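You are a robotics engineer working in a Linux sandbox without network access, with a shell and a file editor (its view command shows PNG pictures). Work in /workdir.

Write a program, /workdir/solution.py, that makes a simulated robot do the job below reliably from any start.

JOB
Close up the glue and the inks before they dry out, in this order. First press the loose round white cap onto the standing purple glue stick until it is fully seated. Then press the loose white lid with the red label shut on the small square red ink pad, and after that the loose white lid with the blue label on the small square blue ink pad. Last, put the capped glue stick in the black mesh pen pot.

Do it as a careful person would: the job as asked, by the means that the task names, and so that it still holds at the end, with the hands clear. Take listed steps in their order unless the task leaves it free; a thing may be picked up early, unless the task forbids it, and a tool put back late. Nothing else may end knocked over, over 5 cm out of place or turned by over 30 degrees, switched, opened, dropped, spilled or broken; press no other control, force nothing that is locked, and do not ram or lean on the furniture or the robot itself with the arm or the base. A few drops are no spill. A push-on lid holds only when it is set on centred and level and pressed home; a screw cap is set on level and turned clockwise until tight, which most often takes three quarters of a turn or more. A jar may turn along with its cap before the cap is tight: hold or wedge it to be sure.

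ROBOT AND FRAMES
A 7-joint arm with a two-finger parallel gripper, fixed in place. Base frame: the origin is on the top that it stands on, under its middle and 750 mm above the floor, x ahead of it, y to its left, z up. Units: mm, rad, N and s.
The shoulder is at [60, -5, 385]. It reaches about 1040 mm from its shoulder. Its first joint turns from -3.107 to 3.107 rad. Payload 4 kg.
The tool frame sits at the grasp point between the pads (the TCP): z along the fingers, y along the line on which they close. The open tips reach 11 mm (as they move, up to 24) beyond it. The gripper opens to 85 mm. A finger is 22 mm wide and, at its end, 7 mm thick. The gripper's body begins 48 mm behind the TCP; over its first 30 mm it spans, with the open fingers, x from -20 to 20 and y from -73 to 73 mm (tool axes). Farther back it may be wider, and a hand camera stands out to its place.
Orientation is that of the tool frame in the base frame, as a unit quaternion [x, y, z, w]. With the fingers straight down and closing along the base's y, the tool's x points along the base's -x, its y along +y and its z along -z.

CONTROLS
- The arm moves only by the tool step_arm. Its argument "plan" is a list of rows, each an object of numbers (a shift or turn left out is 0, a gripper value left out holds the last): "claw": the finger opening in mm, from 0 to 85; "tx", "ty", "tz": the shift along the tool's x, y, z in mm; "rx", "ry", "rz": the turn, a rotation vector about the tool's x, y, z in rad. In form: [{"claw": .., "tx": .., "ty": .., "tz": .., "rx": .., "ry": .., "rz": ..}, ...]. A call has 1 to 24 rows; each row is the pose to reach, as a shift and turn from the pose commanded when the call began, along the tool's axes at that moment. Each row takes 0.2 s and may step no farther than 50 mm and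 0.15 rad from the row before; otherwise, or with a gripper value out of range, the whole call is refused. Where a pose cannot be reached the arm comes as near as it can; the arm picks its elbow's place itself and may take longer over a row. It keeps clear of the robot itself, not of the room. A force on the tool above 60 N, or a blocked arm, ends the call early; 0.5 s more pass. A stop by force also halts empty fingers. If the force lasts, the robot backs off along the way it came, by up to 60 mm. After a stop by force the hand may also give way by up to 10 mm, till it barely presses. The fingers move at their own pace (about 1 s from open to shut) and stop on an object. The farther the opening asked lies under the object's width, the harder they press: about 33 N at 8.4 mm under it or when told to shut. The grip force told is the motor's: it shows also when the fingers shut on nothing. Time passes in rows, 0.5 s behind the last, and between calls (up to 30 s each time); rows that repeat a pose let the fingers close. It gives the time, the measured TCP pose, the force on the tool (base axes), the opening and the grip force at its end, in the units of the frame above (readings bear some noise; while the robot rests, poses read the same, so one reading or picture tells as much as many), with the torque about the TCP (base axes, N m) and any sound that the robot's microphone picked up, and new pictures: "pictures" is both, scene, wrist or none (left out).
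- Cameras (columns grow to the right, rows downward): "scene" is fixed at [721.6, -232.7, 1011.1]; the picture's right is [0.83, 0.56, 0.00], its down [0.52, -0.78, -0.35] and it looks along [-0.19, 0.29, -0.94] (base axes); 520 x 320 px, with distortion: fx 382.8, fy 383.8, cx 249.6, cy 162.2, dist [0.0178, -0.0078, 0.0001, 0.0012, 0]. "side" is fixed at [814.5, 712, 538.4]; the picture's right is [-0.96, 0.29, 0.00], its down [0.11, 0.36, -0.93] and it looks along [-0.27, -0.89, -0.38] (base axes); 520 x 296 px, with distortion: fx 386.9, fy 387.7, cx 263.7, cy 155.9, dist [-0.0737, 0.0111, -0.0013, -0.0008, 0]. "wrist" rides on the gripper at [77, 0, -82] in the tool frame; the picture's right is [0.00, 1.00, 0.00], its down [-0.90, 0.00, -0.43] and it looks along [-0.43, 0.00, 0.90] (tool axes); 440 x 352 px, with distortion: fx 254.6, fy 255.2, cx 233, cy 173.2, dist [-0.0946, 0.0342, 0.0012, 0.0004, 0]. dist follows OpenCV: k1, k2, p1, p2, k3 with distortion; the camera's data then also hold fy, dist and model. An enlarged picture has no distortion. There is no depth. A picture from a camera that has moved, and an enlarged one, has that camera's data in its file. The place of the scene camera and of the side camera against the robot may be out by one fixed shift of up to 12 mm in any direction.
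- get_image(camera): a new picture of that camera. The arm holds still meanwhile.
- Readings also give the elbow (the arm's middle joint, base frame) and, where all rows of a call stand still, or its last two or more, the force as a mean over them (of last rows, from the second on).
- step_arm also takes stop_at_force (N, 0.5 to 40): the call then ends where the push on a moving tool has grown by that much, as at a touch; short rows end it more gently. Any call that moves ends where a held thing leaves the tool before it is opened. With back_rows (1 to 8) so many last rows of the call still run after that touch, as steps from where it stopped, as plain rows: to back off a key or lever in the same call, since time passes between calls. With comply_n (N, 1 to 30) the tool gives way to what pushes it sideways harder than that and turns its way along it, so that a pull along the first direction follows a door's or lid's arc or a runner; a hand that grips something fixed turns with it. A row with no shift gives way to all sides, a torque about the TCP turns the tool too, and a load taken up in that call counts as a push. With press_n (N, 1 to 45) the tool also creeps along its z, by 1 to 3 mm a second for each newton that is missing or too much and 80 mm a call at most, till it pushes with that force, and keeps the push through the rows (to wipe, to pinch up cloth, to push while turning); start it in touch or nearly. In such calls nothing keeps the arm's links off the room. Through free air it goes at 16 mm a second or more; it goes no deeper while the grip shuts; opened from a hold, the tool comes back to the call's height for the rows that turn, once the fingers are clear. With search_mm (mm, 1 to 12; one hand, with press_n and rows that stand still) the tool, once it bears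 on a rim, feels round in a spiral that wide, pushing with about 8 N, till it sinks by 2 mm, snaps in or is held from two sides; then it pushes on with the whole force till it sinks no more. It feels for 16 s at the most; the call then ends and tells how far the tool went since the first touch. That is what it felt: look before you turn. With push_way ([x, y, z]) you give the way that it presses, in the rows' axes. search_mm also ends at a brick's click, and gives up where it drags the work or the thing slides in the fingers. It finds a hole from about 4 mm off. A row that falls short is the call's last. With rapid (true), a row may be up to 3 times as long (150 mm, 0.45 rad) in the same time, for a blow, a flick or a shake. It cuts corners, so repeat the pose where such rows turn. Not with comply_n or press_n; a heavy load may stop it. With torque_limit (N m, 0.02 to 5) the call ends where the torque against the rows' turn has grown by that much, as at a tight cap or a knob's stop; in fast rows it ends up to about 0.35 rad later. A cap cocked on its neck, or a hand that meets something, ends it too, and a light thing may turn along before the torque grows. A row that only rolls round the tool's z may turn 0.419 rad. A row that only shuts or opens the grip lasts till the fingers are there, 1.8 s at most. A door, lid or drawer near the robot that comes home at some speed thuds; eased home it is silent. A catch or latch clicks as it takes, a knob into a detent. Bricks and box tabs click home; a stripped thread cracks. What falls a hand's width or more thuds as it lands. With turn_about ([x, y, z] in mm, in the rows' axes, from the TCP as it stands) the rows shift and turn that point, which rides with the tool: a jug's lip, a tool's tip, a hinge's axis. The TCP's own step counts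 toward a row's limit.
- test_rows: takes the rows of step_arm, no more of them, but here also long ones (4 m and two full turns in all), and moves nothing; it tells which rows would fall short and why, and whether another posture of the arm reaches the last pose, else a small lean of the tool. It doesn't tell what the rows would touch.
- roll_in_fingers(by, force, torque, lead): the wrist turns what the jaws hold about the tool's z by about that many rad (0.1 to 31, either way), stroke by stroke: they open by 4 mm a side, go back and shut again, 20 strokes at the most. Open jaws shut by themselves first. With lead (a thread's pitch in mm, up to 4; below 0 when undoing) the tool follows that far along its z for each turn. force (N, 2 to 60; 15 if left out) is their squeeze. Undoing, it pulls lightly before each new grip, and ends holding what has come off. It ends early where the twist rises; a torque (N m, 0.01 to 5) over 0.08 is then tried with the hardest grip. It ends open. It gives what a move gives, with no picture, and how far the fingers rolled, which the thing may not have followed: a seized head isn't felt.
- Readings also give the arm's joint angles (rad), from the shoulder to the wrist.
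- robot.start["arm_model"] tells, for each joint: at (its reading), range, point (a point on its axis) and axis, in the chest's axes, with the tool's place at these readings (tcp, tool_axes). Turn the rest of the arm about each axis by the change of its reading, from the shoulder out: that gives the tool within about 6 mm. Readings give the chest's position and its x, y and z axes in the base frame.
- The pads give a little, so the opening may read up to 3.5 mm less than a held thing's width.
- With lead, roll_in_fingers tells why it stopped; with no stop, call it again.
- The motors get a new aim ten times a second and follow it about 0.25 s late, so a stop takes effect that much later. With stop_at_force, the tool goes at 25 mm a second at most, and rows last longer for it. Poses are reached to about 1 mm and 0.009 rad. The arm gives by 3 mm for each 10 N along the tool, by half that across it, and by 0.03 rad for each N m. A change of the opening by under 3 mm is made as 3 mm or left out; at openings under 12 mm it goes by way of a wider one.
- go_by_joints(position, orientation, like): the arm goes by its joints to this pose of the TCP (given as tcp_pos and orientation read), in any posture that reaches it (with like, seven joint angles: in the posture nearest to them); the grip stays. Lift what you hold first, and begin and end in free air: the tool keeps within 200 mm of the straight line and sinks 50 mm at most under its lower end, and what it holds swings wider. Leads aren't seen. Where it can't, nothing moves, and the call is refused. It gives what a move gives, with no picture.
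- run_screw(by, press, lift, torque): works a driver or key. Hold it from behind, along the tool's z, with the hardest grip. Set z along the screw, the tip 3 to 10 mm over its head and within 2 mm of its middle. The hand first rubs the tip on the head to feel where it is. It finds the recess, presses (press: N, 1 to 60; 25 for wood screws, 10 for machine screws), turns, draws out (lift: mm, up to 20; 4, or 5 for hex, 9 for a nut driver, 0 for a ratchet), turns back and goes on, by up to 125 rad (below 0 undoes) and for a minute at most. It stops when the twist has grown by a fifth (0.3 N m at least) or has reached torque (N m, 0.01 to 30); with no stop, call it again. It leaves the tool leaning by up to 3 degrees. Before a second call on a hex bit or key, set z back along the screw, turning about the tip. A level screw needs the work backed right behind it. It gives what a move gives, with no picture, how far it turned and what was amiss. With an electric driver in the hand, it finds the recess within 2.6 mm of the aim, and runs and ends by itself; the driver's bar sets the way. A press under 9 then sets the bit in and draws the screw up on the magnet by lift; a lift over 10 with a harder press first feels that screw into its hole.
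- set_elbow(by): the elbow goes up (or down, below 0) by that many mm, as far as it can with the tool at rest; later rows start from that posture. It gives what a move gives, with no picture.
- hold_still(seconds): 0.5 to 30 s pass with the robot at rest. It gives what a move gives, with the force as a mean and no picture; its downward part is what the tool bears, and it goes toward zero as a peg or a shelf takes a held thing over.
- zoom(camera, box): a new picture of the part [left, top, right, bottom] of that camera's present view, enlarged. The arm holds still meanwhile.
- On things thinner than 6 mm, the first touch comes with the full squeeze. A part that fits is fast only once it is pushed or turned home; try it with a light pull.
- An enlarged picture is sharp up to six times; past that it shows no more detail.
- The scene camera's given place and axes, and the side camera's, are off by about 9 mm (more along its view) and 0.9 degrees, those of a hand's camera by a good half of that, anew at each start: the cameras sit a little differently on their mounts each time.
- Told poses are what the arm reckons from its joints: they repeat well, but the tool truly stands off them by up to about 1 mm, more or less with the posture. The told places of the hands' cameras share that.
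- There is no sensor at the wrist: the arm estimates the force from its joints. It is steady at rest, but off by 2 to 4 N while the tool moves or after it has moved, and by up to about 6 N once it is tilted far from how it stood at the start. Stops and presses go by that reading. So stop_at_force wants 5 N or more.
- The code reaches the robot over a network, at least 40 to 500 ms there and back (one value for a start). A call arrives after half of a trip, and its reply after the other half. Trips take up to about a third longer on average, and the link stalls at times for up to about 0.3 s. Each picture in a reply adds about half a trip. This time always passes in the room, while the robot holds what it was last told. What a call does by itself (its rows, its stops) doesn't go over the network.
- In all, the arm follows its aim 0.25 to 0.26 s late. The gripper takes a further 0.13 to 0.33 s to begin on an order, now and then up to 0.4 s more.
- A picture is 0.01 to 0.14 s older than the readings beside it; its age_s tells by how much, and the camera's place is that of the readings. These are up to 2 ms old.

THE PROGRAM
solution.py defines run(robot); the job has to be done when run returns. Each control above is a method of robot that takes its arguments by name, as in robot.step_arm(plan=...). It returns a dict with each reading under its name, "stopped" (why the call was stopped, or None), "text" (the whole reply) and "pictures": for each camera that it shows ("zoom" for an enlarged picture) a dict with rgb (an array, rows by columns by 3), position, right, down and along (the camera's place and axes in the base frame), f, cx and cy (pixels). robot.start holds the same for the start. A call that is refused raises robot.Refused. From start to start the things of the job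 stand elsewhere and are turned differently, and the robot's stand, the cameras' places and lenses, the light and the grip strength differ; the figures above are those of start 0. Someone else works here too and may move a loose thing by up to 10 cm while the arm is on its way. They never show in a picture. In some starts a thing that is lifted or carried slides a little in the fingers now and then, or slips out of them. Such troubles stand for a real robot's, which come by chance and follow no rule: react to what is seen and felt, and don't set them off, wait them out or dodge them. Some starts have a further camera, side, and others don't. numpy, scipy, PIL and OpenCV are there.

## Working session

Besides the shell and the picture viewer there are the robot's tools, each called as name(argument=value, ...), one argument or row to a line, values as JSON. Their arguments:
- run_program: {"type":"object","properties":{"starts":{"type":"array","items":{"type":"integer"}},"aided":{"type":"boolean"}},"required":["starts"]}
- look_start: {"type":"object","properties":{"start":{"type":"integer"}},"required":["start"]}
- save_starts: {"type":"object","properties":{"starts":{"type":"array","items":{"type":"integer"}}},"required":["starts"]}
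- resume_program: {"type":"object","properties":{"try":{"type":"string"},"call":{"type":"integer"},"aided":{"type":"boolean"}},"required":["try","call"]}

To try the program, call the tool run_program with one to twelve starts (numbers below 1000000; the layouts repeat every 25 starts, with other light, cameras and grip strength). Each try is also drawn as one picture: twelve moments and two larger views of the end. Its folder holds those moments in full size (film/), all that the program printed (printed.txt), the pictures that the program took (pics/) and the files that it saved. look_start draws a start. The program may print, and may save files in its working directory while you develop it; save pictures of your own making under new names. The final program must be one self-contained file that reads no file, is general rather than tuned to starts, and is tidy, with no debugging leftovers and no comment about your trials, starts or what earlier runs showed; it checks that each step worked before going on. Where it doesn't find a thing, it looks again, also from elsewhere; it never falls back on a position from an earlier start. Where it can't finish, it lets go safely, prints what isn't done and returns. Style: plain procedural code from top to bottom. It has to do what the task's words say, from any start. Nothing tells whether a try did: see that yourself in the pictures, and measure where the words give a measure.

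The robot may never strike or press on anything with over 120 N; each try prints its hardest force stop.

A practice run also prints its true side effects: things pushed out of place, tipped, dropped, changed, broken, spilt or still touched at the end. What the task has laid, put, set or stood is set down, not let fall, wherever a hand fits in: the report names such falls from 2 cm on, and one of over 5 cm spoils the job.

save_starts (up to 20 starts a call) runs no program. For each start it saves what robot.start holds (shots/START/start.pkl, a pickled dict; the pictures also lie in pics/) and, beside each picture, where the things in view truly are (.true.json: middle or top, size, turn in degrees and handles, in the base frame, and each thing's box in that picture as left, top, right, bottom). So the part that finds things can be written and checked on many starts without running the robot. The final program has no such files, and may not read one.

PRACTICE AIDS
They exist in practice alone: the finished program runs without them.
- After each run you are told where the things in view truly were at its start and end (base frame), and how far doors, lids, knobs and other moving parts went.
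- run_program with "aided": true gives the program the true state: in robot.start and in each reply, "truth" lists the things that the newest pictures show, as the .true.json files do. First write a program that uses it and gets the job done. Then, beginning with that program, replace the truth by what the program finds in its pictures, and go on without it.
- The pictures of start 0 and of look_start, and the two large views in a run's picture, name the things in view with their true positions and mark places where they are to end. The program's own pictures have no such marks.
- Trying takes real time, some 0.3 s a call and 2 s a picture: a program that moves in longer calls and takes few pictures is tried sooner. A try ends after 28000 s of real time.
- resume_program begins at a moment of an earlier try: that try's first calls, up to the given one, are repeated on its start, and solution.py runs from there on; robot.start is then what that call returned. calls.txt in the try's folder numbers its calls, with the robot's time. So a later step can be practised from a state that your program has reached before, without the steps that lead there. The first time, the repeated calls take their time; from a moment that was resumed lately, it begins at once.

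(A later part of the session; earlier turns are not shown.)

```bash
cd /workdir && cat build.sh && wc -l src/*.py && cat src/a_head.py src/b_vision.py
```

```text
cat src/a_head.py src/b_vision.py src/c_motion.py src/d_look.py src/e_task.py "$@" > solution.py
python3 -c "import ast;ast.parse(open('solution.py').read())"
  140 src/a_head.py
  324 src/b_vision.py
  237 src/c_motion.py
  236 src/d_look.py
  427 src/e_task.py
   21 src/x_exp.py
   27 src/y_trouble.py
   83 src/z_debug.py
 1495 total
"""Cap the glue stick, shut the red and the blue ink pad, and put the stick in the pen pot.

The fixed cameras tell roughly where things are. The hand camera, calibrated on the fingers,
then fits a model of each thing to the edges in its picture, on the table and in the grip.
Poses are 4 x 4 matrices in the base frame; lengths are in mm, forces in N.
"""
from types import SimpleNamespace

import cv2
import numpy as np
from scipy.ndimage import maximum_filter, maximum_filter1d
from scipy.spatial.distance import cdist
from scipy.spatial.transform import Rotation

UP = np.array([0.0, 0.0, 1.0])


# ---------------------------------------------------------------- poses

def pose(position, axes=np.eye(3)):
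    result = np.eye(4)
    result[:3, :3], result[:3, 3] = axes, position
    return result


def shift(x=0.0, y=0.0, z=0.0):
    return pose([x, y, z])


def turn(x=0.0, y=0.0, z=0.0):
    return pose([0, 0, 0], cv2.Rodrigues(np.array([x, y, z], float))[0])


def inverse(frame):
    return pose(-frame[:3, :3].T @ frame[:3, 3], frame[:3, :3].T)


def carry_points(frame, points):
    return np.asarray(points, float) @ frame[:3, :3].T + frame[:3, 3]


def nudged(frame, step, pivot):
    """The frame shifted by step[:3] and turned by step[3:] about a point, along the base's axes."""
    return shift(*(pivot + step[:3])) @ turn(*step[3:]) @ shift(*-pivot) @ frame


def rotation_vector(frame):
    return Rotation.from_matrix(frame[:3, :3]).as_rotvec()


def yaw_of(frame):
    return np.arctan2(frame[1, 0], frame[0, 0])


def is_upright(frame):
    return frame[2, 2] > 0.75


def unit(vectors):
    return vectors / np.maximum(np.linalg.norm(vectors, axis=-1, keepdims=True), 1e-9)


def ramp(value, low, high):
    return np.clip((value - low) / (high - low), 0, 1)


def apart(a, b):
    """Distance between two poses over the table."""
    return np.linalg.norm(a[:2, 3] - b[:2, 3])


# ---------------------------------------------------------------- the things

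def round_levels(*levels):
    return [(radius, radius, height) for radius, height in levels]


# A shape is a stack of rounded squares (half width, corner radius, height) over its foot.
# A hollow is the same, from its mouth inward.
LID = [(25, 8.1, 0), (25, 8.1, 10.5), (23.5, 6.6, 12)]
LID_HOLLOW = [(22.6, 5.7, 0), (22.6, 5.7, 10)]
LABEL = [(-18.95, -18.95, 12.17), (18.95, -18.95, 12.17), (18.95, -2.27, 12.17), (-18.95, -2.27, 12.17)]
PAD = [(25, 8.1, 1.2), (25, 8.1, 11), (24.45, 7.5, 12), (21.05, 4.6, 12), (20.55, 4.6, 15.3),
       (18, 3.1, 15.3), (18, 3.1, 18.95), (17, 2.2, 20)]
CAP = round_levels((12.48, 0), (12.48, 28), (11.46, 29))
CAP_HOLLOW = round_levels((10.8, 0), (10.8, 27))
BARREL = round_levels((12, 0), (12, 9.6), (12.43, 9.6), (12.43, 68))
STICK = BARREL + round_levels((9.74, 68), (9.74, 81.9), (8.37, 81.9), (8.2, 86.9))
CAPPED = BARREL + round_levels((12.48, 96), (11.46, 97))
POT = round_levels((39.9, 1), (41.1, 96.2))
POT_HOLLOW = round_levels((38.2, 96.5), (38.3, 89), (38.2, 4.2))

UPRIGHT, ON_SIDE, UPSIDE_DOWN = np.eye(4), turn(x=np.pi / 2), turn(x=np.pi)


def thing(shape, hollow, hold, good, *looks):
    """Hold is the height to grip it at, good the least score that counts as seeing it.

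    A look is a way it may rest, the colour that marks it then, that colour's middle and size,
    and the turn in degrees after which it looks the same. The first look is the upright one.
    """
    return SimpleNamespace(shape=shape, hollow=hollow, hold=hold, good=good, looks=looks,
                           colour=looks[0][1], height=shape[-1][2], width=2 * max(shape)[0])


def glue_stick(shape, hold):
    return thing(shape, [], hold, 0.44, (UPRIGHT, "purple", (0, 0, 50), 28, 1), (ON_SIDE, "purple", (0, 0, 36), 36, 360))


def lid(colour):
    return thing(LID, LID_HOLLOW, 6, 0.54, (UPRIGHT, colour, (0, -10.6, 12), 26, 360),
                 (UPSIDE_DOWN, "bright", (0, 0, 6), 48, 90))


def pad(colour):
    return thing(PAD, [], None, 0.38, (UPRIGHT, colour, (0, 0, 12), 50, 90))


THINGS = {
    "cap": thing(CAP, CAP_HOLLOW, 15, 0.62, (UPRIGHT, "bright", (0, 0, 29), 23, 1),
                 (ON_SIDE, "bright", (0, 0, 14), 26, 360), (UPSIDE_DOWN, "bright", (0, 0, 8), 26, 1)),
    "stick": glue_stick(STICK, 52),
    "capped stick": glue_stick(CAPPED, 83),
    "red lid": lid("red"),
    "blue lid": lid("blue"),
    "red pad": pad("red"),
    "blue pad": pad("blue"),
    "pot": thing(POT, POT_HOLLOW, None, 0.37, (UPRIGHT, "dark", (0, 0, 30), 80, 1)),
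}

# What each loose thing goes on or in; the height of its foot when it is home and just before
# it enters the fit; and how closely it has to be centred there.
HOME = {
    "cap": SimpleNamespace(base="stick", seat=68, entry=84.5, slack=0.35),
    "red lid": SimpleNamespace(base="red pad", seat=12, entry=18.5, slack=0.5),
    "blue lid": SimpleNamespace(base="blue pad", seat=12, entry=18.5, slack=0.5),
    "capped stick": SimpleNamespace(base="pot", seat=4, entry=100, slack=3),
}


# ---------------------------------------------------------------- pictures

def camera_pose(picture):
    u, _, v = np.linalg.svd(np.column_stack([picture["right"], picture["down"], picture["along"]]))
    return pose(picture["position"], u @ v)


def make_view(picture, camera):
    """A picture with its camera, and how well each pixel fits each colour."""
    rgb = cv2.GaussianBlur(np.asarray(picture["rgb"], np.float32), (0, 0), 0.7)
    lit = rgb[::3, ::3].reshape(-1, 3)
    plain = lit[(lit.min(1) > 0.72 * lit.max(1)) & (lit.max(1) > 0.45 * np.percentile(lit, 80))]
    grey = np.median(plain if len(plain) > 50 else lit, axis=0)
    r, g, b = np.moveaxis(np.log((rgb + 8) / (grey + 8)), 2, 0)
    light = (r + g + b) / 3
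    tint = np.maximum(np.maximum(r, g), b) - np.minimum(np.minimum(r, g), b)
    colours = {
        "red": ramp(r - np.maximum(g, b), 0.15, 0.7) * ramp(g - b, 0.35, 0.15),
        "blue": ramp(b - r, 0.2, 0.7) * ramp(g - r, 0.03, 0.2) * ramp(b - g, 0.08, 0.25),
        "purple": ramp(b - g, 0.06, 0.28) * ramp(g - r, 0.12, 0.0) * ramp(b - r, -0.02, 0.08),
        "pale": ramp(tint, 0.32, 0.18) * ramp(light, -1.0, -0.6),
        "dark": ramp(light, -0.25, -0.65) * ramp(tint, 0.35, 0.2),
        "bright": light - tint,
    }
    return SimpleNamespace(rgb=rgb, colours=colours, camera=camera, free=np.ones(light.shape, np.float32),
                           focal=np.array([picture["f"], picture.get("fy", picture["f"])]),
                           centre=np.array([picture["cx"], picture["cy"]]),
                           lens=picture.get("dist", np.zeros(5)))


def project(view, points):
    local = carry_points(inverse(view.camera), points)
    depth = np.maximum(local[..., 2], 1.0)
    x, y = local[..., 0] / depth, local[..., 1] / depth
    k1, k2, p1, p2, k3 = view.lens
    rr = np.minimum(x * x + y * y, 2.0)
    k = 1 + rr * (k1 + rr * (k2 + rr * k3))
    bent = [x * k + 2 * p1 * x * y + p2 * (rr + 2 * x * x), y * k + p1 * (rr + 2 * y * y) + 2 * p2 * x * y]
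    return np.clip(np.stack(bent, -1) * view.focal + view.centre, -5000, 5000)


def pixels_per_mm(view, point):
    return view.focal[0] / max(carry_points(inverse(view.camera), point)[2], 20.0)


def sample(image, pixels, border=cv2.BORDER_REPLICATE):
    pixels = np.asarray(pixels, np.float32)
    grid = pixels if pixels.ndim == 3 else pixels[None]
    values = cv2.remap(image, grid[..., 0], grid[..., 1], cv2.INTER_LINEAR, borderMode=border)
    return values if pixels.ndim == 3 else values[0]


def in_sight(view, pixels):
    return sample(view.free, pixels, cv2.BORDER_CONSTANT) > 0.9


def hide(view, points):
    """Leave out of the view what lies behind the hull of these points."""
    cv2.fillConvexPoly(view.free, cv2.convexHull(np.rint(project(view, points)).astype(np.int32)), 0.0)


# ---------------------------------------------------------------- models

def ring(half, radius, height):
    """Points round one level of a shape, and their outward directions."""
    if half - radius < 0.01:
        angles = np.arange(48) * np.pi / 24
        corners = np.zeros((48, 2))
    else:
        angles = np.concatenate([np.radians([0] * 10 + [22.5, 45, 67.5]) + k * np.pi / 2 for k in range(4)])
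        side = np.column_stack([np.ones(13), np.r_[np.linspace(-0.9, 0.9, 10), 1, 1, 1]])
        corners = np.vstack([side, side[:, ::-1] * [-1, 1], -side, side[:, ::-1] * [1, -1]])
    outward = np.column_stack([np.cos(angles), np.sin(angles), 0 * angles])
    return np.column_stack([corners * (half - radius), height + 0 * angles]) + radius * outward, outward


def rings(levels):
    return np.vstack([ring(*level)[0] for level in levels])


def bulk(name, frame):
    return carry_points(frame, rings(THINGS[name].shape))


def middle(name, frame):
    return carry_points(frame, THINGS[name].height / 2 * UP)


def resting(name, attitude):
    """The pose in which a thing rests on the table in this attitude, with its middle over the origin."""
    return shift(*-middle(name, attitude)[:2], -min(bulk(name, attitude)[:, 2].min(), attitude[2, 3])) @ attitude


def outside_by(half, radius, points):
    """How far points lie outside a rounded square."""
    return np.linalg.norm(np.maximum(np.abs(points[..., :2]) - np.asarray(half - radius)[..., None], 0), axis=-1) - radius


def unhidden(name, points, eye):
    """Which points of a thing the thing itself does not hide from the eye."""
    half, radius, height = np.array(THINGS[name].shape, float).T
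    height = height + 1e-4 * np.arange(len(height))
    steps = np.array([0.4, 0.8, 1.5, 2.5, 4, 6, 9, 13, 18, 24, 32, 42, 55, 70])
    probes = points[:, None] + unit(eye - points)[:, None] * steps[:, None]
    z = probes[..., 2]
    solid = outside_by(np.interp(z, height, half), np.interp(z, height, radius), probes) < -0.05
    seen = ~(solid & (z > height[0] + 0.05) & (z < height[-1] - 0.05)).any(1)
    if THINGS[name].hollow:
        (half, radius, mouth), floor = THINGS[name].hollow[0], THINGS[name].hollow[-1][2]
        if (eye[2] - mouth) * (mouth - floor) > 0:
            exits = points + (eye - points) * ((mouth - points[:, 2]) / (eye[2] - points[:, 2] + 1e-6))[:, None]
            seen |= ((outside_by(half, radius, points) < 0.3) & (outside_by(half, radius, exits) < 0.01)
                     & ((points[:, 2] - floor) * (mouth - floor) >= 0))
    return seen


def line(start, end, count):
    return np.linspace(start, end, count), np.tile(unit(np.subtract(end, start)), (count, 1))


def outline(name, frame, view):
    """Points on the edges of a thing that the camera sees, and the edges' directions."""
    shape = THINGS[name].shape
    eye = carry_points(inverse(frame), view.camera[:3, 3])
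    edges = [(points, np.cross(UP, outward)) for points, outward in (ring(*level) for level in shape + THINGS[name].hollow)]
    for (half, radius, low), (_, _, high) in zip(shape, shape[1:]):
        distance = np.hypot(*eye[:2])
        if half == radius and high - low > 5 and distance > radius + 3:
            for side in (-1, 1):
                angle = np.arctan2(eye[1], eye[0]) + side * np.arccos(radius / distance)
                x, y = radius * np.cos(angle), radius * np.sin(angle)
                edges.append(line((x, y, low + 1), (x, y, high - 1), int(np.clip((high - low) / 2, 6, 20))))
    if shape is LID:
        edges += [[part[1:-1] for part in line(a, b, 16)] for a, b in zip(LABEL, LABEL[1:] + LABEL[:1])]
    points, directions = (np.vstack(parts) for parts in zip(*edges))
    seen = unhidden(name, points, eye)
    return carry_points(frame, points[seen]), directions[seen] @ frame[:3, :3].T


def painted(name):
    """Patches of a thing's surface as (colour, points)."""
    shape, colour = THINGS[name].shape, THINGS[name].colour
    barrel = round_levels((12.5, 16), (12.5, 28), (12.5, 40), (12.5, 52), (12.5, 64))
    if shape is LID:
        label = [(x, y, 12.2) for x in np.linspace(-17, 17, 9) for y in (-17, -15.5, -10.6, -5.7, -4.2)]
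        white = [(21.5, 5, 12.2), (25, 8.1, 6), (23.8, 7, 0), (7, 2, 9.9), (15, 3, 9.9)]
        return [(colour, np.array(label)), ("pale", rings(white)[::2])]
    if shape is PAD:
        patches = [(colour, [(8, 2, 20), (15, 2, 20), (23, 6, 12), (25, 8.1, 7)])]
    elif shape is CAP:
        patches = [("pale", round_levels((4, 29), (9, 29), (12.5, 7), (12.5, 21), (11.6, 0)))]
    elif shape is POT:
        patches = [(colour, round_levels((39.6, 98), (40, 4), (15, 4.3), (30, 4.3)))]
    elif shape is STICK:
        patches = [(colour, barrel + round_levels((11.2, 68), (9.8, 75))), ("pale", round_levels((5, 87)))]
    else:
        patches = [(colour, barrel), ("pale", round_levels((6, 97), (12.5, 74), (12.5, 80), (12.5, 90)))]
    return [(paint, rings(levels)[::2]) for paint, levels in patches]


# ---------------------------------------------------------------- fitting

def edge_profiles(view, points, directions, pivot, reach):
    """Edge strength across each model edge, and how a small motion moves the model across it."""
    pixels = project(view, points)
    seen = in_sight(view, pixels)
    if seen.sum() < 20:
        return None
    points, pixels = points[seen], pixels[seen]
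    along = unit(project(view, points + 0.1 * directions[seen]) - pixels)
    across = along[:, ::-1] * [-1, 1]
    slide = np.column_stack([((project(view, points + 0.1 * axis) - pixels) * across).sum(1) * 10
                             for axis in np.eye(3)])
    offsets = np.arange(-np.ceil(reach) - 1, np.ceil(reach) + 1.1, 0.5)
    centres = pixels[:, None] + across[:, None] * offsets[:, None]
    spread = min(3.0, 1.2 * pixels_per_mm(view, pivot))
    colours = sum(sample(view.rgb, centres + t * along[:, None]) for t in np.linspace(-spread, spread, 5)) / 5
    strength = np.linalg.norm(np.gradient(colours, 0.5, axis=1), axis=2)
    return offsets, strength, np.hstack([slide, np.cross(points - pivot, slide)])


def credit(strength):
    return strength ** 2 / (strength ** 2 + 12)


def best_shift(view, edges, pivot, ways, span):
    """The shift along the given ways, up to span, that lays the model's edges best on the picture's."""
    scale = pixels_per_mm(view, pivot)
    found = edge_profiles(view, *edges, pivot, 2 * span * scale + 2)
    if found is None:
        return np.zeros(3), 0.0
    offsets, strength, motion = found
    strength = credit(strength) + 0.15 * np.log1p(strength / 4)
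    grid = np.stack(np.meshgrid(*[np.linspace(-1, 1, 17 if len(ways) == 2 else 13)] * len(ways)), -1)
    grid = grid.reshape(-1, len(ways)) @ ways
    best = np.zeros(3)
    for size in (span, span / 4, span / 12):
        widened = maximum_filter1d(strength, 1 + 2 * int(size / 8 * scale), axis=1)
        shifts = best + size * grid
        columns = np.clip(np.rint((shifts @ motion[:, :3].T - offsets[0]) * 2), 0, len(offsets) - 1).astype(int)
        scores = widened[np.arange(len(widened)), columns].mean(1)
        best = shifts[scores.argmax()]
    return best, scores.max()


def refine(views, edges_at, frame, pivot, leeway):
    """Pull a model onto the nearest edges; leeway is the 6 x 6 covariance of its pose.

    Gives the pose and the share of the model's edges that the pictures bear out.
    """
    moved, support = np.zeros(6), 0.0
    stiffness = np.linalg.inv(leeway)
    for window in (0.7, 0.5, 0.35, 0.25, 0.2, 0.2):
        normal, pull, hits = stiffness.copy(), -stiffness @ moved, []
        for view in views:
            width = max(1.0, window * pixels_per_mm(view, pivot))
            found = edge_profiles(view, *edges_at(nudged(frame, moved, pivot), view), pivot + moved[:3], 2 * width)
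            if found is None:
                continue
            offsets, strength, motion = found
            rows = np.arange(len(strength))
            peaks = strength >= maximum_filter1d(strength, 3, axis=1)
            k = 1 + (np.sqrt(strength) * peaks * np.exp(-0.5 * (offsets / width) ** 2))[:, 1:-1].argmax(1)
            before, top, after = strength[rows, k - 1], strength[rows, k], strength[rows, k + 1]
            miss = offsets[k] + 0.25 * np.clip((before - after) / np.minimum(before - 2 * top + after, -1e-6), -1, 1)
            weight = credit(top) * peaks[rows, k] / (1 + (1.6 * miss / width) ** 2)
            normal += motion.T @ (motion * weight[:, None])
            pull += motion.T @ (miss * weight)
            hits.append(credit(top) * peaks[rows, k] * (np.abs(miss) < width))
        if not hits:
            return frame, 0.0
        moved = moved + np.linalg.solve(normal, pull)
        support = np.concatenate(hits).mean()
    return nudged(frame, moved, pivot), support


def colour_match(name, frame, view):
    """How well the picture's colours on and round a thing fit it, from 0 to 1."""
    colour, scale = THINGS[name].colour, pixels_per_mm(view, middle(name, frame))
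    pixels = project(view, bulk(name, frame))
    hull = pixels[cv2.convexHull(pixels.astype(np.float32), returnPoints=False)[:, 0]]
    around = np.vstack([hull + t * (np.roll(hull, 1, 0) - hull) for t in (0, 0.33, 0.67)])
    around += unit(around - pixels.mean(0)) * (1.5 + 3 * scale)
    around = around[in_sight(view, around)]
    if len(around) == 0 or in_sight(view, pixels).mean() < 0.4:
        return 0.0
    outside = sample(view.colours[colour], around)
    match = 1.0 if colour == "bright" else 1 - outside.mean()
    eye = carry_points(inverse(frame), view.camera[:3, 3])
    normals = unit(np.roll(hull, 1, 0) - hull)[:, ::-1] * [-1, 1]
    for paint, points in painted(name):
        pixels = project(view, carry_points(frame, points))
        off_the_rim = np.abs(pixels @ normals.T - (hull * normals).sum(1)).min(1) > 1.5 * scale
        pixels = pixels[unhidden(name, points, eye) & in_sight(view, pixels) & off_the_rim]
        if len(pixels) < 4:
            match *= 0.8
            continue
        match *= sample(view.colours[paint], pixels).mean()
        if colour == "bright":
            match *= 0.4 + 0.6 * ramp(np.percentile(sample(view.colours[colour], pixels), 75) - np.median(outside), 0, 0.15)
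    return match


ON_TABLE = np.diag(np.array([3, 3, 0.4, 0.002, 0.002, 0.1]) ** 2)
ASKEW = np.diag(np.array([3, 3, 3, 0.1, 0.1, 0.1]) ** 2)


def fit(name, guesses, view, span, leeway=ON_TABLE, ways=np.eye(3)[:2], by_colour=0.7):
    """The pose near one of the guesses that explains the picture best, and its score from 0 to 1."""
    def colour_factor(frame):
        return 1 - by_colour + by_colour * colour_match(name, frame, view)

    tried = []
    for guess in guesses:
        step, score = best_shift(view, outline(name, guess, view), middle(name, guess), ways, span)
        tried.append((shift(*step) @ guess, score * colour_factor(shift(*step) @ guess)))
    results = []
    for frame in [frame for frame, _ in best_first(tried)[:3]] + guesses[:1]:
        frame, support = refine([view], lambda at, seen: outline(name, at, seen), frame, middle(name, frame), leeway)
        results.append((frame, support * colour_factor(frame)))
    return best_first(results)[0]


def best_first(scored):
    return sorted(scored, key=lambda entry: -entry[1])


def spots(view, colour, size, height, around, radius):
    """Places at a height and within a radius where a colour shows in about this size, best first."""
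    ticks = np.arange(-radius - 2 * size, radius + 2 * size, size / 12)
    places = np.stack([*np.meshgrid(around[0] + ticks, around[1] + ticks), np.full((len(ticks),) * 2, height)], -1)
    pixels = project(view, places)
    seen = in_sight(view, pixels).astype(np.float32)
    flat = sample(view.colours[colour], pixels)

    def blurred(sigma):
        return cv2.GaussianBlur(flat * seen, (0, 0), sigma) / (cv2.GaussianBlur(seen, (0, 0), sigma) + 1e-3)

    response = blurred(3) - blurred(9)
    if colour == "bright":
        sharp = blurred(1.5)
        rim = [np.roll(sharp, (round(10 * np.cos(a)), round(10 * np.sin(a))), (0, 1)) for a in np.arange(12) * np.pi / 6]
        response = np.minimum(2 * response, blurred(2.5) - np.sort(rim, axis=0)[-2])
    near = np.linalg.norm(places[..., :2] - around[:2], axis=-1) < radius
    peaks = (response == maximum_filter(response, 9)) & (response > 0.02) & near & (seen > 0)
    return places[peaks][np.argsort(-response[peaks])[:25]]


def recognise(name, view, around, radius, tumbled=False):
    """Poses within a radius at which the picture may show a thing, with scores, best first."""
    fits = []
    for attitude, colour, mark, size, period in THINGS[name].looks[:None if tumbled else 1]:
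        rest = resting(name, attitude)
        mark = carry_points(rest, mark)
        likely = []
        for rank, spot in enumerate(spots(view, colour, size, mark[2], around, radius)):
            frames = [shift(*spot) @ turn(z=yaw) @ shift(*-mark) @ rest for yaw in np.radians(np.arange(0, period, 10))]
            matches = best_first([(frame, colour_match(name, frame, view)) for frame in frames])
            guesses = [frame for frame, _ in matches[:None if colour == "bright" else 6]]
            likely.append((guesses, matches[0][1] / (1 + 0.15 * rank)))
        fits += [fit(name, guesses, view, 8 + size / 5) for guesses, _ in best_first(likely)[:5]]
    return best_first(fits)
```

```bash
cd /workdir && cat src/c_motion.py src/d_look.py
```

```text
# ---------------------------------------------------------------- the arm and the room

SHOULDER = np.array([60.0, 0.0, 385.0])
UPPER_ARM, FOREARM, WRIST_TO_TCP = 420.8, 314.3, 309.5
BASE_PLATE = np.array([[-125.0, -160.0, 0.0], [135.0, 215.0, 105.0]])
COLUMNS = [(60, 0, 70), (-60, 160, 45)]
FINGERS_DOWN = turn(x=np.pi)
TRAVEL_HEIGHT, CARRY_HEIGHT = 122, 30


def bearing(point):
    return np.arctan2(point[1] - SHOULDER[1], point[0] - SHOULDER[0])


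def hand_axes(heading, lean):
    """Fingers down with the camera toward the heading, then the fingers swung that way by the lean."""
    return turn(z=heading) @ FINGERS_DOWN @ turn(y=lean)


def fingertip(width):
    """How far the tips reach beyond the TCP at this opening."""
    return np.sqrt(57.15 ** 2 - (width / 2 - 5.6) ** 2) - 32.85


def hand_balls(width):
    """Balls (x, y, z, radius) that cover the hand in the tool frame; the first twelve are the fingers."""
    y, tip = width / 2, fingertip(width)
    finger = [(x, y + out, tip - back, radius) for x in (-5.5, 5.5)
              for out, back, radius in ((4, 5.5, 5.5), (7, 14, 6.5), (7, 27, 7))]
    links = [(0, y + 12, tip - 48, 18), (0, y + 25, tip - 48, 13), (0, y / 2 + 38, -55, 16), (0, 56, -80, 17),
             (0, 15, -66, 21), (62, 25, -178, 30), (84, 30, -96, 26)]
    body = [(0, 0, -110, 42), (0, 0, -150, 43), (0, 0, -195, 47), (0, 0, -250, 50), (0, 0, -310, 58), (84, 0, -96, 30)]
    mirror = [1, -1, 1, 1]
    return np.vstack([finger, np.multiply(finger, mirror), links, np.multiply(links, mirror), body])


def skin(name):
    """Points all over the sides and the top of a thing."""
    shape, top = THINGS[name].shape, THINGS[name].height
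    points = [ring(*max(shape)[:2], z)[0][::1 if shape is POT else 3] for z in np.linspace(0, top, int(top / 12) + 2)]
    return np.vstack(points + ([] if shape is POT else [[top * UP]]))


def obstacles(job, *ignored):
    far_away = np.full((1, 3), 1e4)
    return np.vstack([far_away] + [carry_points(frame, skin(name))
                                   for name, frame in job.places.items() if name not in ignored])


def clearance(tool, width, points):
    """The least gap between the hand and the points, the robot's base, and the table behind the fingers."""
    balls = hand_balls(width)
    centres, radii = carry_points(tool, balls[:, :3]), balls[:, 3]
    gaps = [cdist(centres, points).min(1), np.linalg.norm(centres - np.clip(centres, *BASE_PLATE), axis=1)]
    gaps += [np.linalg.norm(centres[:, :2] - (x, y), axis=1) - radius for x, y, radius in COLUMNS]
    return min((np.min(gaps, axis=0) - radii).min(), (centres[12:, 2] - radii[12:]).min() - 8)


def rise_needed(job, tool, floor, points):
    """How far the hand and its load must rise to be above the floor height and above all that is near."""
    balls = hand_balls(min(job.width, 85))
    if job.held:
        balls = np.vstack([balls, np.pad(carry_points(job.grip, skin(job.held)), ((0, 0), (0, 1)))])
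    centres, radii = carry_points(tool, balls[:, :3]), balls[:, 3]
    near = cdist(centres[:, :2], points[:, :2]) < radii[:, None] + 25
    near_plate = np.linalg.norm((centres - np.clip(centres, *BASE_PLATE))[:, :2], axis=1) < radii + 20
    tops = np.maximum((near * points[:, 2]).max(1), near_plate * BASE_PLATE[1, 2])
    return (np.maximum(tops + 11, floor) - centres[:, 2] + radii).max()


def raised(job, tool):
    """The pose lifted until the hand and its load pass over everything on the table."""
    return shift(z=max(0.0, rise_needed(job, tool, TRAVEL_HEIGHT, obstacles(job)))) @ tool


def swing_and_twist(tool):
    """The hand's lean and its roll, counted from fingers down with the camera away from the robot."""
    relative = inverse(hand_axes(bearing(tool[:3, 3]), 0)) @ tool
    lean = np.arccos(np.clip(relative[2, 2], -1, 1))
    swing = unit(np.cross(UP, relative[:3, 2])) * lean
    rest = inverse(turn(*swing)) @ relative
    return swing, np.arctan2(rest[1, 0], rest[0, 0])


def posture(tool):
    """Joint angles for a tool pose, with the elbow up."""
    wrist = tool[:3, 3] - WRIST_TO_TCP * tool[:3, 2] - SHOULDER
    elbow = np.arccos(np.clip((wrist @ wrist - UPPER_ARM ** 2 - FOREARM ** 2) / (2 * UPPER_ARM * FOREARM), -1, 1))
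    swing = np.arctan2(wrist[1], wrist[0])
    shoulder = (np.arctan2(np.hypot(*wrist[:2]), wrist[2])
                - np.arctan2(FOREARM * np.sin(elbow), UPPER_ARM + FOREARM * np.cos(elbow)))
    hand = inverse(turn(z=swing) @ turn(y=shoulder + elbow)) @ tool @ turn(z=np.pi)
    side = 1 if hand[0, 2] > 0 else -1
    return np.array([swing, shoulder, 0.0, elbow, -np.arctan2(side * hand[1, 2], side * hand[0, 2]),
                     side * np.arccos(np.clip(hand[2, 2], -1, 1)), -np.arctan2(side * hand[2, 1], -side * hand[2, 0])])


def strain(tool, width, points):
    """How awkward a tool pose is; infinite where it is out of reach or would collide."""
    stretch = np.linalg.norm(tool[:3, 3] - WRIST_TO_TCP * tool[:3, 2] - SHOULDER)
    if not 252 < stretch < 730:
        return np.inf
    swing, twist = swing_and_twist(tool)
    joints = posture(tool)
    if abs(twist) > 2.9 or abs(joints[5]) > 1.95 or abs(joints[6]) > 2.95:
        return np.inf
    gap = clearance(tool, width, points)
    if gap < 2:
        return np.inf
    return (3 * np.linalg.norm(swing) + 0.4 * twist ** 2 + 4 * ramp(stretch, 700, 730) ** 2
            + 2 * ramp(stretch, 290, 252) + 8 * ramp(gap, 24, 2) ** 2)


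def cheapest_first(options):
    return sorted((option for option in options if option[0] < np.inf), key=lambda option: option[0])


# ---------------------------------------------------------------- moving

def note(job, reply):
    """Keep the readings of a reply, and notice when the load has left the fingers."""
    job.tool = pose(reply["tcp_pos"], Rotation.from_quat(reply["orientation"]).as_matrix())
    job.width = reply["grip_width"]
    job.force = np.array(reply["contact_force"], float)
    job.joints = reply["joint angles"]
    job.stopped = reply["stopped"]
    job.sounds += " ".join(row for row in reply["text"].splitlines() if row.startswith("heard"))
    if job.held and job.width < job.held_width - 5:
        print(f"The {job.held} has slipped out of the fingers.")
        frame = job.tool @ job.grip
        job.places[job.held] = shift(*middle(job.held, frame)[:2]) @ turn(z=yaw_of(frame))
        job.tumbled.add(job.held)
        job.held = None


def step(job, poses, claw=None, **options):
    """One call of rows through these poses, taken as steps from where the tool is."""
    plan = []
    for tool in poses:
        relative = inverse(job.tool) @ tool
        row = dict(zip(("tx", "ty", "tz", "rx", "ry", "rz"), np.r_[relative[:3, 3], rotation_vector(relative)].tolist()))
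        plan.append(row if claw is None else {**row, "claw": float(claw)})
    note(job, job.robot.step_arm(plan=plan, **options))


def set_fingers(job, width):
    note(job, job.robot.step_arm(plan=[{"claw": float(width)}]))


def route(start, goal, pace):
    """Poses in a line from start to goal, bent round the robot's column, with the wrist clear of its stops."""
    ends = [np.hstack([tool[:3, 3], *swing_and_twist(tool)]) for tool in (start, goal)]
    way = np.linspace(*ends, 60)
    reach = np.linalg.norm(way[:, :2] - SHOULDER[:2], axis=1, keepdims=True)
    way[:, :2] = SHOULDER[:2] + (way[:, :2] - SHOULDER[:2]) * np.maximum(1, min(320, *reach[[0, -1], 0]) / reach)
    change = np.diff(way, axis=0)
    turning = np.linalg.norm(change[:, 3:6], axis=1) + np.abs(change[:, 6]) + np.abs(np.diff(bearing(way.T)))
    rows = np.r_[0, np.cumsum(np.maximum(np.linalg.norm(change[:, :3], axis=1) / pace, turning / 0.135) + 1e-6)]
    marks = np.linspace(0, rows[-1], int(np.ceil(rows[-1])) + 1)[1:]
    return [shift(*at[:3]) @ hand_axes(bearing(at), 0) @ turn(*at[3:6]) @ turn(z=at[6])
            for at in np.column_stack([np.interp(marks, rows, column) for column in way.T])]


def alike(a, b, slack=4):
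    miss = inverse(a) @ b
    return np.linalg.norm(miss[:3, 3]) < slack and np.linalg.norm(rotation_vector(miss)) < 0.04


def move(job, goals, claw=None):
    """Through free air by way of the goals. Tells whether the last one was reached."""
    pace = 33 if job.held else 45
    for _ in range(8):
        poses, start, done = [], job.tool, 0
        for goal in goals:
            poses, start = poses + route(start, goal, pace), goal
            done += len(poses) <= 24
        step(job, poses[:24], claw)
        if job.stopped or len(poses) <= 24:
            break
        goals = goals[done:]
    return not job.stopped and alike(job.tool, goals[-1])


def feel_way(job, offset, pace=4):
    """Slowly in a straight line, stopping at a touch. Tells whether the end was reached untouched."""
    goal = shift(*offset) @ job.tool
    count = int(np.clip(np.linalg.norm(offset) / pace, 2, 24))
    step(job, [shift(*t * offset) @ job.tool for t in np.linspace(0, 1, count + 1)[1:]], stop_at_force=7)
    return not job.stopped and alike(job.tool, goal)


def low_route(job, goal):
    """Poses that carry the load just above the table, round tall things or else over them."""
    points, direct = obstacles(job), route(job.tool, goal, 20)
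    halfway = direct[len(direct) // 2]
    on_table = np.array(job.spots + [frame[:2, 3] for frame in job.places.values()]) - halfway[:2, 3]
    options = []
    for detour in [(0, 0)] + [110 * unit(way) for way in on_table if np.linalg.norm(way) > 110]:
        via = shift(*detour) @ halfway
        poses = [job.tool] + route(job.tool, via, 20) + route(via, goal, 20)
        needed = np.array([tool[2, 3] + rise_needed(job, tool, CARRY_HEIGHT, points) for tool in poses])
        needed[[0, -1]] = np.maximum(needed[[0, -1]], [job.tool[2, 3], goal[2, 3]])
        steps = np.abs(np.subtract.outer(*[np.arange(len(poses))] * 2))
        heights = (needed - 25 * np.maximum(steps - 1, 0)).max(1)
        options.append((heights.sum(), [shift(z=z - tool[2, 3]) @ tool for z, tool in zip(heights, poses)]))
    return cheapest_first(options)[0][1]


def travel(job, goal, claw=None):
    """Up, across and down to a pose. Tells whether it was reached."""
    if job.held and (move(job, low_route(job, goal) + [goal]) or job.stopped):
        return not job.stopped
    start, above = raised(job, job.tool), raised(job, goal)
    if not alike(job.tool, start) and not move(job, [start]) and job.stopped:
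        return False
    arrived = move(job, [above], claw)
    if job.stopped:
        return False
    if abs(job.joints[2]) > 0.4:
        note(job, job.robot.set_elbow(by=200))
    if (not arrived or np.abs(job.joints - posture(above)).max() > 1.9) and not go_by_joints(job, above):
        return False
    return alike(job.tool, goal) or move(job, [goal], claw)


def go_by_joints(job, goal):
    """To a high pose in the arm's plain posture. Tells whether it was reached."""
    move(job, [shift(z=50) @ raised(job, job.tool)])
    high = shift(z=50) @ goal
    try:
        note(job, job.robot.go_by_joints(position=high[:3, 3].tolist(), like=posture(high).tolist(),
                                         orientation=Rotation.from_matrix(high[:3, :3]).as_quat().tolist()))
    except job.robot.Refused:
        pass
    return move(job, [goal])


# ---------------------------------------------------------------- looking

LOOKOUTS = [shift(*SHOULDER[:2]) @ turn(z=way) @ shift(460, 0, 320) @ hand_axes(0, 0.6) for way in (-0.8, 0.8, 0, -1.5, 1.4)]
MOUNT_LEEWAY = np.diag(np.array([2, 2, 2, 0.008, 0.008, 0.008]) ** 2)


def snap(job, camera, box=None):
    """A new view from a camera, enlarged if a box is given, without what the hand hides."""
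    if box is None:
        picture = job.robot.get_image(camera=camera)["pictures"][camera]
    else:
        picture = job.robot.zoom(camera=camera, box=[int(value) for value in box])["pictures"]["zoom"]
    if camera != "wrist":
        return make_view(picture, camera_pose(picture))
    tool = camera_pose(picture) @ inverse(job.told_mount)
    view = make_view(picture, tool @ job.mount)
    view.tool = tool
    y, tip = job.width / 2, fingertip(job.width)
    for side in (-1, 1):
        for x, ys, zs in ((11.3, (y - 0.4, y + 7), (tip + 0.3, tip - 38)), (8, (y, y + 15), (tip - 5, tip - 38)),
                          (19, (y + 2, y + 36), (tip - 33, tip - 62))):
            hide(view, carry_points(tool, [(a, side * b, c) for a in (-x, x) for b in ys for c in zs]))
    hide(view, carry_points(tool, [(a, b, c) for a in (-21, 21) for b in (-45, 45) for c in (-47, -62)]))
    return view


def hide_load(job, view):
    if job.held and hasattr(view, "tool"):
        hide(view, carry_points(view.tool @ job.grip, 1.06 * rings(THINGS[job.held].shape) - 0.5 * UP))
    return view


def hide_others(job, view, name):
    """Leave out of a hand camera's view the things whose places are known, but for one."""
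    view = SimpleNamespace(**{**vars(view), "free": view.free.copy()})
    for other, frame in job.places.items():
        if hasattr(view, "tool") and other != name and other not in job.tumbled:
            hide(view, bulk(other, frame))
    return view


def zoom_on(job, camera, points, margin):
    """An enlarged view that holds the points with a margin in mm round them."""
    whole = job.lenses[camera]
    if camera == "wrist":
        whole.camera = job.tool @ job.mount
    size = np.array(whole.free.shape[::-1])
    pixels = project(whole, points)
    low, high = np.clip(pixels.min(0), 0, size), np.clip(pixels.max(0), 0, size)
    share = (high - low + 2 * margin * pixels_per_mm(whole, np.mean(points, axis=0))) / size
    half = size * np.clip(share.max(), 1 / 6, 0.98) / 2
    centre = np.clip((low + high) / 2, half, size - half)
    return snap(job, camera, np.r_[centre - half, centre + half])


def finger_edges(width):
    y, tip = width / 2 - 0.07, fingertip(width)
    root = tip - 37.35
    edges = []
    for s in (-1, 1):
        edges += [line((10.95, s * (y + 1.57), root + 2), (10.95, s * (y + 1.57), tip - 7), 14),
                  line((10.95, s * (y + 6.58), root + 2), (10.95, s * (y + 6.58), tip - 7), 14),
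                  line((10.95, s * (y + 2.3), root), (10.95, s * (y + 5.9), root), 8),
                  line((9.7, s * (y + 0.8), tip - 1.57), (9.7, s * (y + 5.8), tip - 1.57), 8),
                  line((-10.97, s * y, root + 2), (-10.97, s * y, tip - 8), 14),
                  line((-5, s * y, tip), (5, s * y, tip), 8)]
    return [np.vstack(parts) for parts in zip(*edges)]


def finger_view(job, sides, margin):
    """An enlarged view of one finger or both, in the tool frame."""
    edges = finger_edges(job.width)
    view = zoom_on(job, "wrist", carry_points(job.tool, edges[0][np.isin(np.sign(edges[0][:, 1]), sides)]), margin)
    view.camera, view.edges = job.mount, edges
    view.free[:] = 1
    return view


def shifted_fingers(error, view):
    return carry_points(error, view.edges[0]), view.edges[1] @ error[:3, :3].T


def calibrate(job):
    """Find how the hand camera really sits, from the edges of the fingers. Tells whether they fit."""
    job.mount, tcp = job.told_mount, np.zeros(3)
    set_fingers(job, 30)
    note(job, job.robot.hold_still(seconds=0.5))
    both = finger_view(job, (-1, 1), 10)
    fits = []
    for depth in range(-21, 22, 3):
        error = shift(*depth * job.mount[:3, 2])
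        error = shift(*best_shift(both, shifted_fingers(error, both), tcp, job.mount[:3, :2].T, 12)[0]) @ error
        fits.append(refine([both], shifted_fingers, error, tcp, MOUNT_LEEWAY))
    job.mount = both.camera = inverse(best_first(fits)[0][0]) @ job.mount
    set_fingers(job, 85)
    note(job, job.robot.hold_still(seconds=0.5))
    views = [both, finger_view(job, (-1,), 4), finger_view(job, (1,), 4)]
    error = np.eye(4)
    for _ in range(3):
        error, support = refine(views, shifted_fingers, error, tcp, MOUNT_LEEWAY)
    job.mount = inverse(error) @ job.mount
    return support


def seats(job, name):
    """The poses in which a thing is home on its base."""
    base = job.places[HOME[name].base]
    count = 4 if THINGS[name].shape is LID else 24
    return [shift(*base[:3, 3]) @ turn(z=yaw_of(base) + 2 * np.pi * k / count) @ shift(z=HOME[name].seat) for k in range(count)]


def over_base(job, name, frame, distance):
    return name in HOME and HOME[name].base in job.places and apart(frame, job.places[HOME[name].base]) < distance


def inspect(job, name, guess, camera):
    """Fit a thing that rests near the guess in an enlarged picture. Gives its pose and score."""
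    tumbled, centre = name in job.tumbled, middle(name, guess)
    points = [bulk(name, guess)]
    perched = []
    if tumbled and over_base(job, name, guess, 45):
        heights = np.linspace(1, THINGS[HOME[name].base].height - HOME[name].seat, 4)
        perched = [shift(z=z) @ seat for seat in seats(job, name)[:4] for z in heights]
        points.append(bulk(name, perched[0]))
    view = hide_load(job, zoom_on(job, camera, np.vstack(points), 20 if tumbled else 12))
    fits = [fit(name, [nudged(guess, np.r_[0, 0, 0, 0, 0, yaw], centre) for yaw in (0, -0.14, 0.14)], view, 8)]
    if name in job.places:
        fits.append(fit(name, [job.places[name]], view, 8, by_colour=0.3))
    if tumbled or best_first(fits)[0][1] < 1.2 * THINGS[name].good:
        fits += recognise(name, hide_others(job, view, name), centre, 40, tumbled)
    if perched:
        fits.append(fit(name, perched, view, 12, ASKEW))
    return best_first(fits)[0]


def measure(job, name, *guesses):
    """The exact pose of a thing that is at one of the guesses, or None if it is at none."""
    frame, score = best_first(inspect(job, name, guess, "wrist") for guess in guesses)[0]
    return frame if score > THINGS[name].good else None


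def measure_grip(job):
    """Find how the load sits in the fingers. Tells whether it is seen there."""
    view = zoom_on(job, "wrist", bulk(job.held, job.tool @ job.grip), 8)
    axes = view.tool[:3, :3]
    pinch = carry_points(view.tool, [0, 0, fingertip(job.width) - 8])
    spread = np.kron(np.eye(2), axes) @ np.diag([2, 0.3, 2, 0.004, 0.02, 0.008])
    for pitches in ([0, -4, 4, -9, 9, -15, 15], [-21, 21, -28, 28, -36, 36, -45, 45]):
        guesses = [nudged(view.tool @ job.grip, np.r_[0, 0, 0, axes[:, 1] * pitch], pinch) for pitch in np.radians(pitches)]
        frame, support = fit(job.held, guesses, view, 10, spread @ spread.T, axes.T[::2], by_colour=0)
        if support > 0.5:
            job.grip = inverse(view.tool) @ frame
            return True
    return False


def viewpoint(job, point):
    """A high tool pose from which the hand camera sees the point at a slant, or None."""
    sight, points = job.mount @ turn(x=0.15), obstacles(job)
    options = []
    for heading in bearing(point) + np.radians([0, -40, 40, -80, 80]):
        for lean in np.radians(np.arange(-30, 70, 5)):
            axes = hand_axes(heading, lean)
            camera = axes @ sight
            tool = raised(job, shift(*(point - 290 * camera[:3, 2] - camera[:3, 3])) @ axes)
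            options.append((strain(tool, 85, points) + 4 * ramp(np.hypot(*camera[:2, 2]), 0.33, 0.1), tool))
    options = cheapest_first(options)
    return options[0][1] if options else None


def look_at(job, point):
    tool = viewpoint(job, point)
    return tool is not None and travel(job, tool, None if job.held else 85)


def visit(job, name, guess):
    """Look for a thing round the guess with the hand camera, and note where the tall things near it are."""
    if not look_at(job, middle(name, guess)):
        return False
    view = hide_load(job, snap(job, "wrist"))
    for other in ("stick", "capped stick", "pot"):
        if other in job.places and other != name:
            for frame, score in recognise(other, view, job.places[other][:2, 3], 120)[:1]:
                if score > 1.1 * THINGS[other].good and apart(frame, job.places[other]) > 8:
                    job.places[other] = frame
    tumbled = name in job.tumbled
    found = recognise(name, hide_others(job, view, name), guess[:2, 3], 260 if tumbled else 160, tumbled)
    likely = [frame for frame, score in found[:5] if score > max(0.6 * THINGS[name].good, found[0][1] - 0.2)]
    frame = measure(job, name, *distinct(likely + [guess]))
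    if frame is not None:
        job.places[name] = frame
    return frame is not None


def distinct(frames):
    return [frame for k, frame in enumerate(frames) if all(apart(frame, other) > 20 for other in frames[:k])]


def sightings(job, names, camera):
    """For each name, the poses at which a camera's enlarged pictures show the thing, best first."""
    size = np.tile(job.lenses[camera].free.shape[::-1], 2)
    views = [hide_load(job, snap(job, camera, size * [x, y, x + 0.56, y + 0.56])) for x in (0, 0.44) for y in (0, 0.44)]
    seen = {}
    for name in names:
        found = best_first(entry for view in views for entry in recognise(name, view, SHOULDER, 1080, name in job.tumbled))
        least = 0.75 * THINGS[name].good
        guesses = distinct([frame for frame, score in found if score > least])[:4]
        seen[name] = [frame for frame, score in best_first(inspect(job, name, guess, camera) for guess in guesses) if score > least]
    return seen


def search(job, names):
    """Look for things with every camera and with the arm in several places. Tells whether all were found."""
    missing = list(names)
    for lookout in [None] + LOOKOUTS:
        for camera in job.lenses:
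            if lookout is not None:
                travel(job, lookout, None if job.held else 85)
            for name, frames in sightings(job, missing, camera).items():
                if any(visit(job, name, frame) for frame in frames):
                    missing.remove(name)
            if not missing:
                return True
    return False


def locate(job, name):
    """Find a thing's exact pose: where it was last seen, then anywhere, then also fallen over."""
    if name in job.places and visit(job, name, job.places[name]):
        return True
    if name not in job.tumbled and len(THINGS[name].looks) > 1:
        job.tumbled.add(name)
        return locate(job, name)
    return search(job, [name])
```

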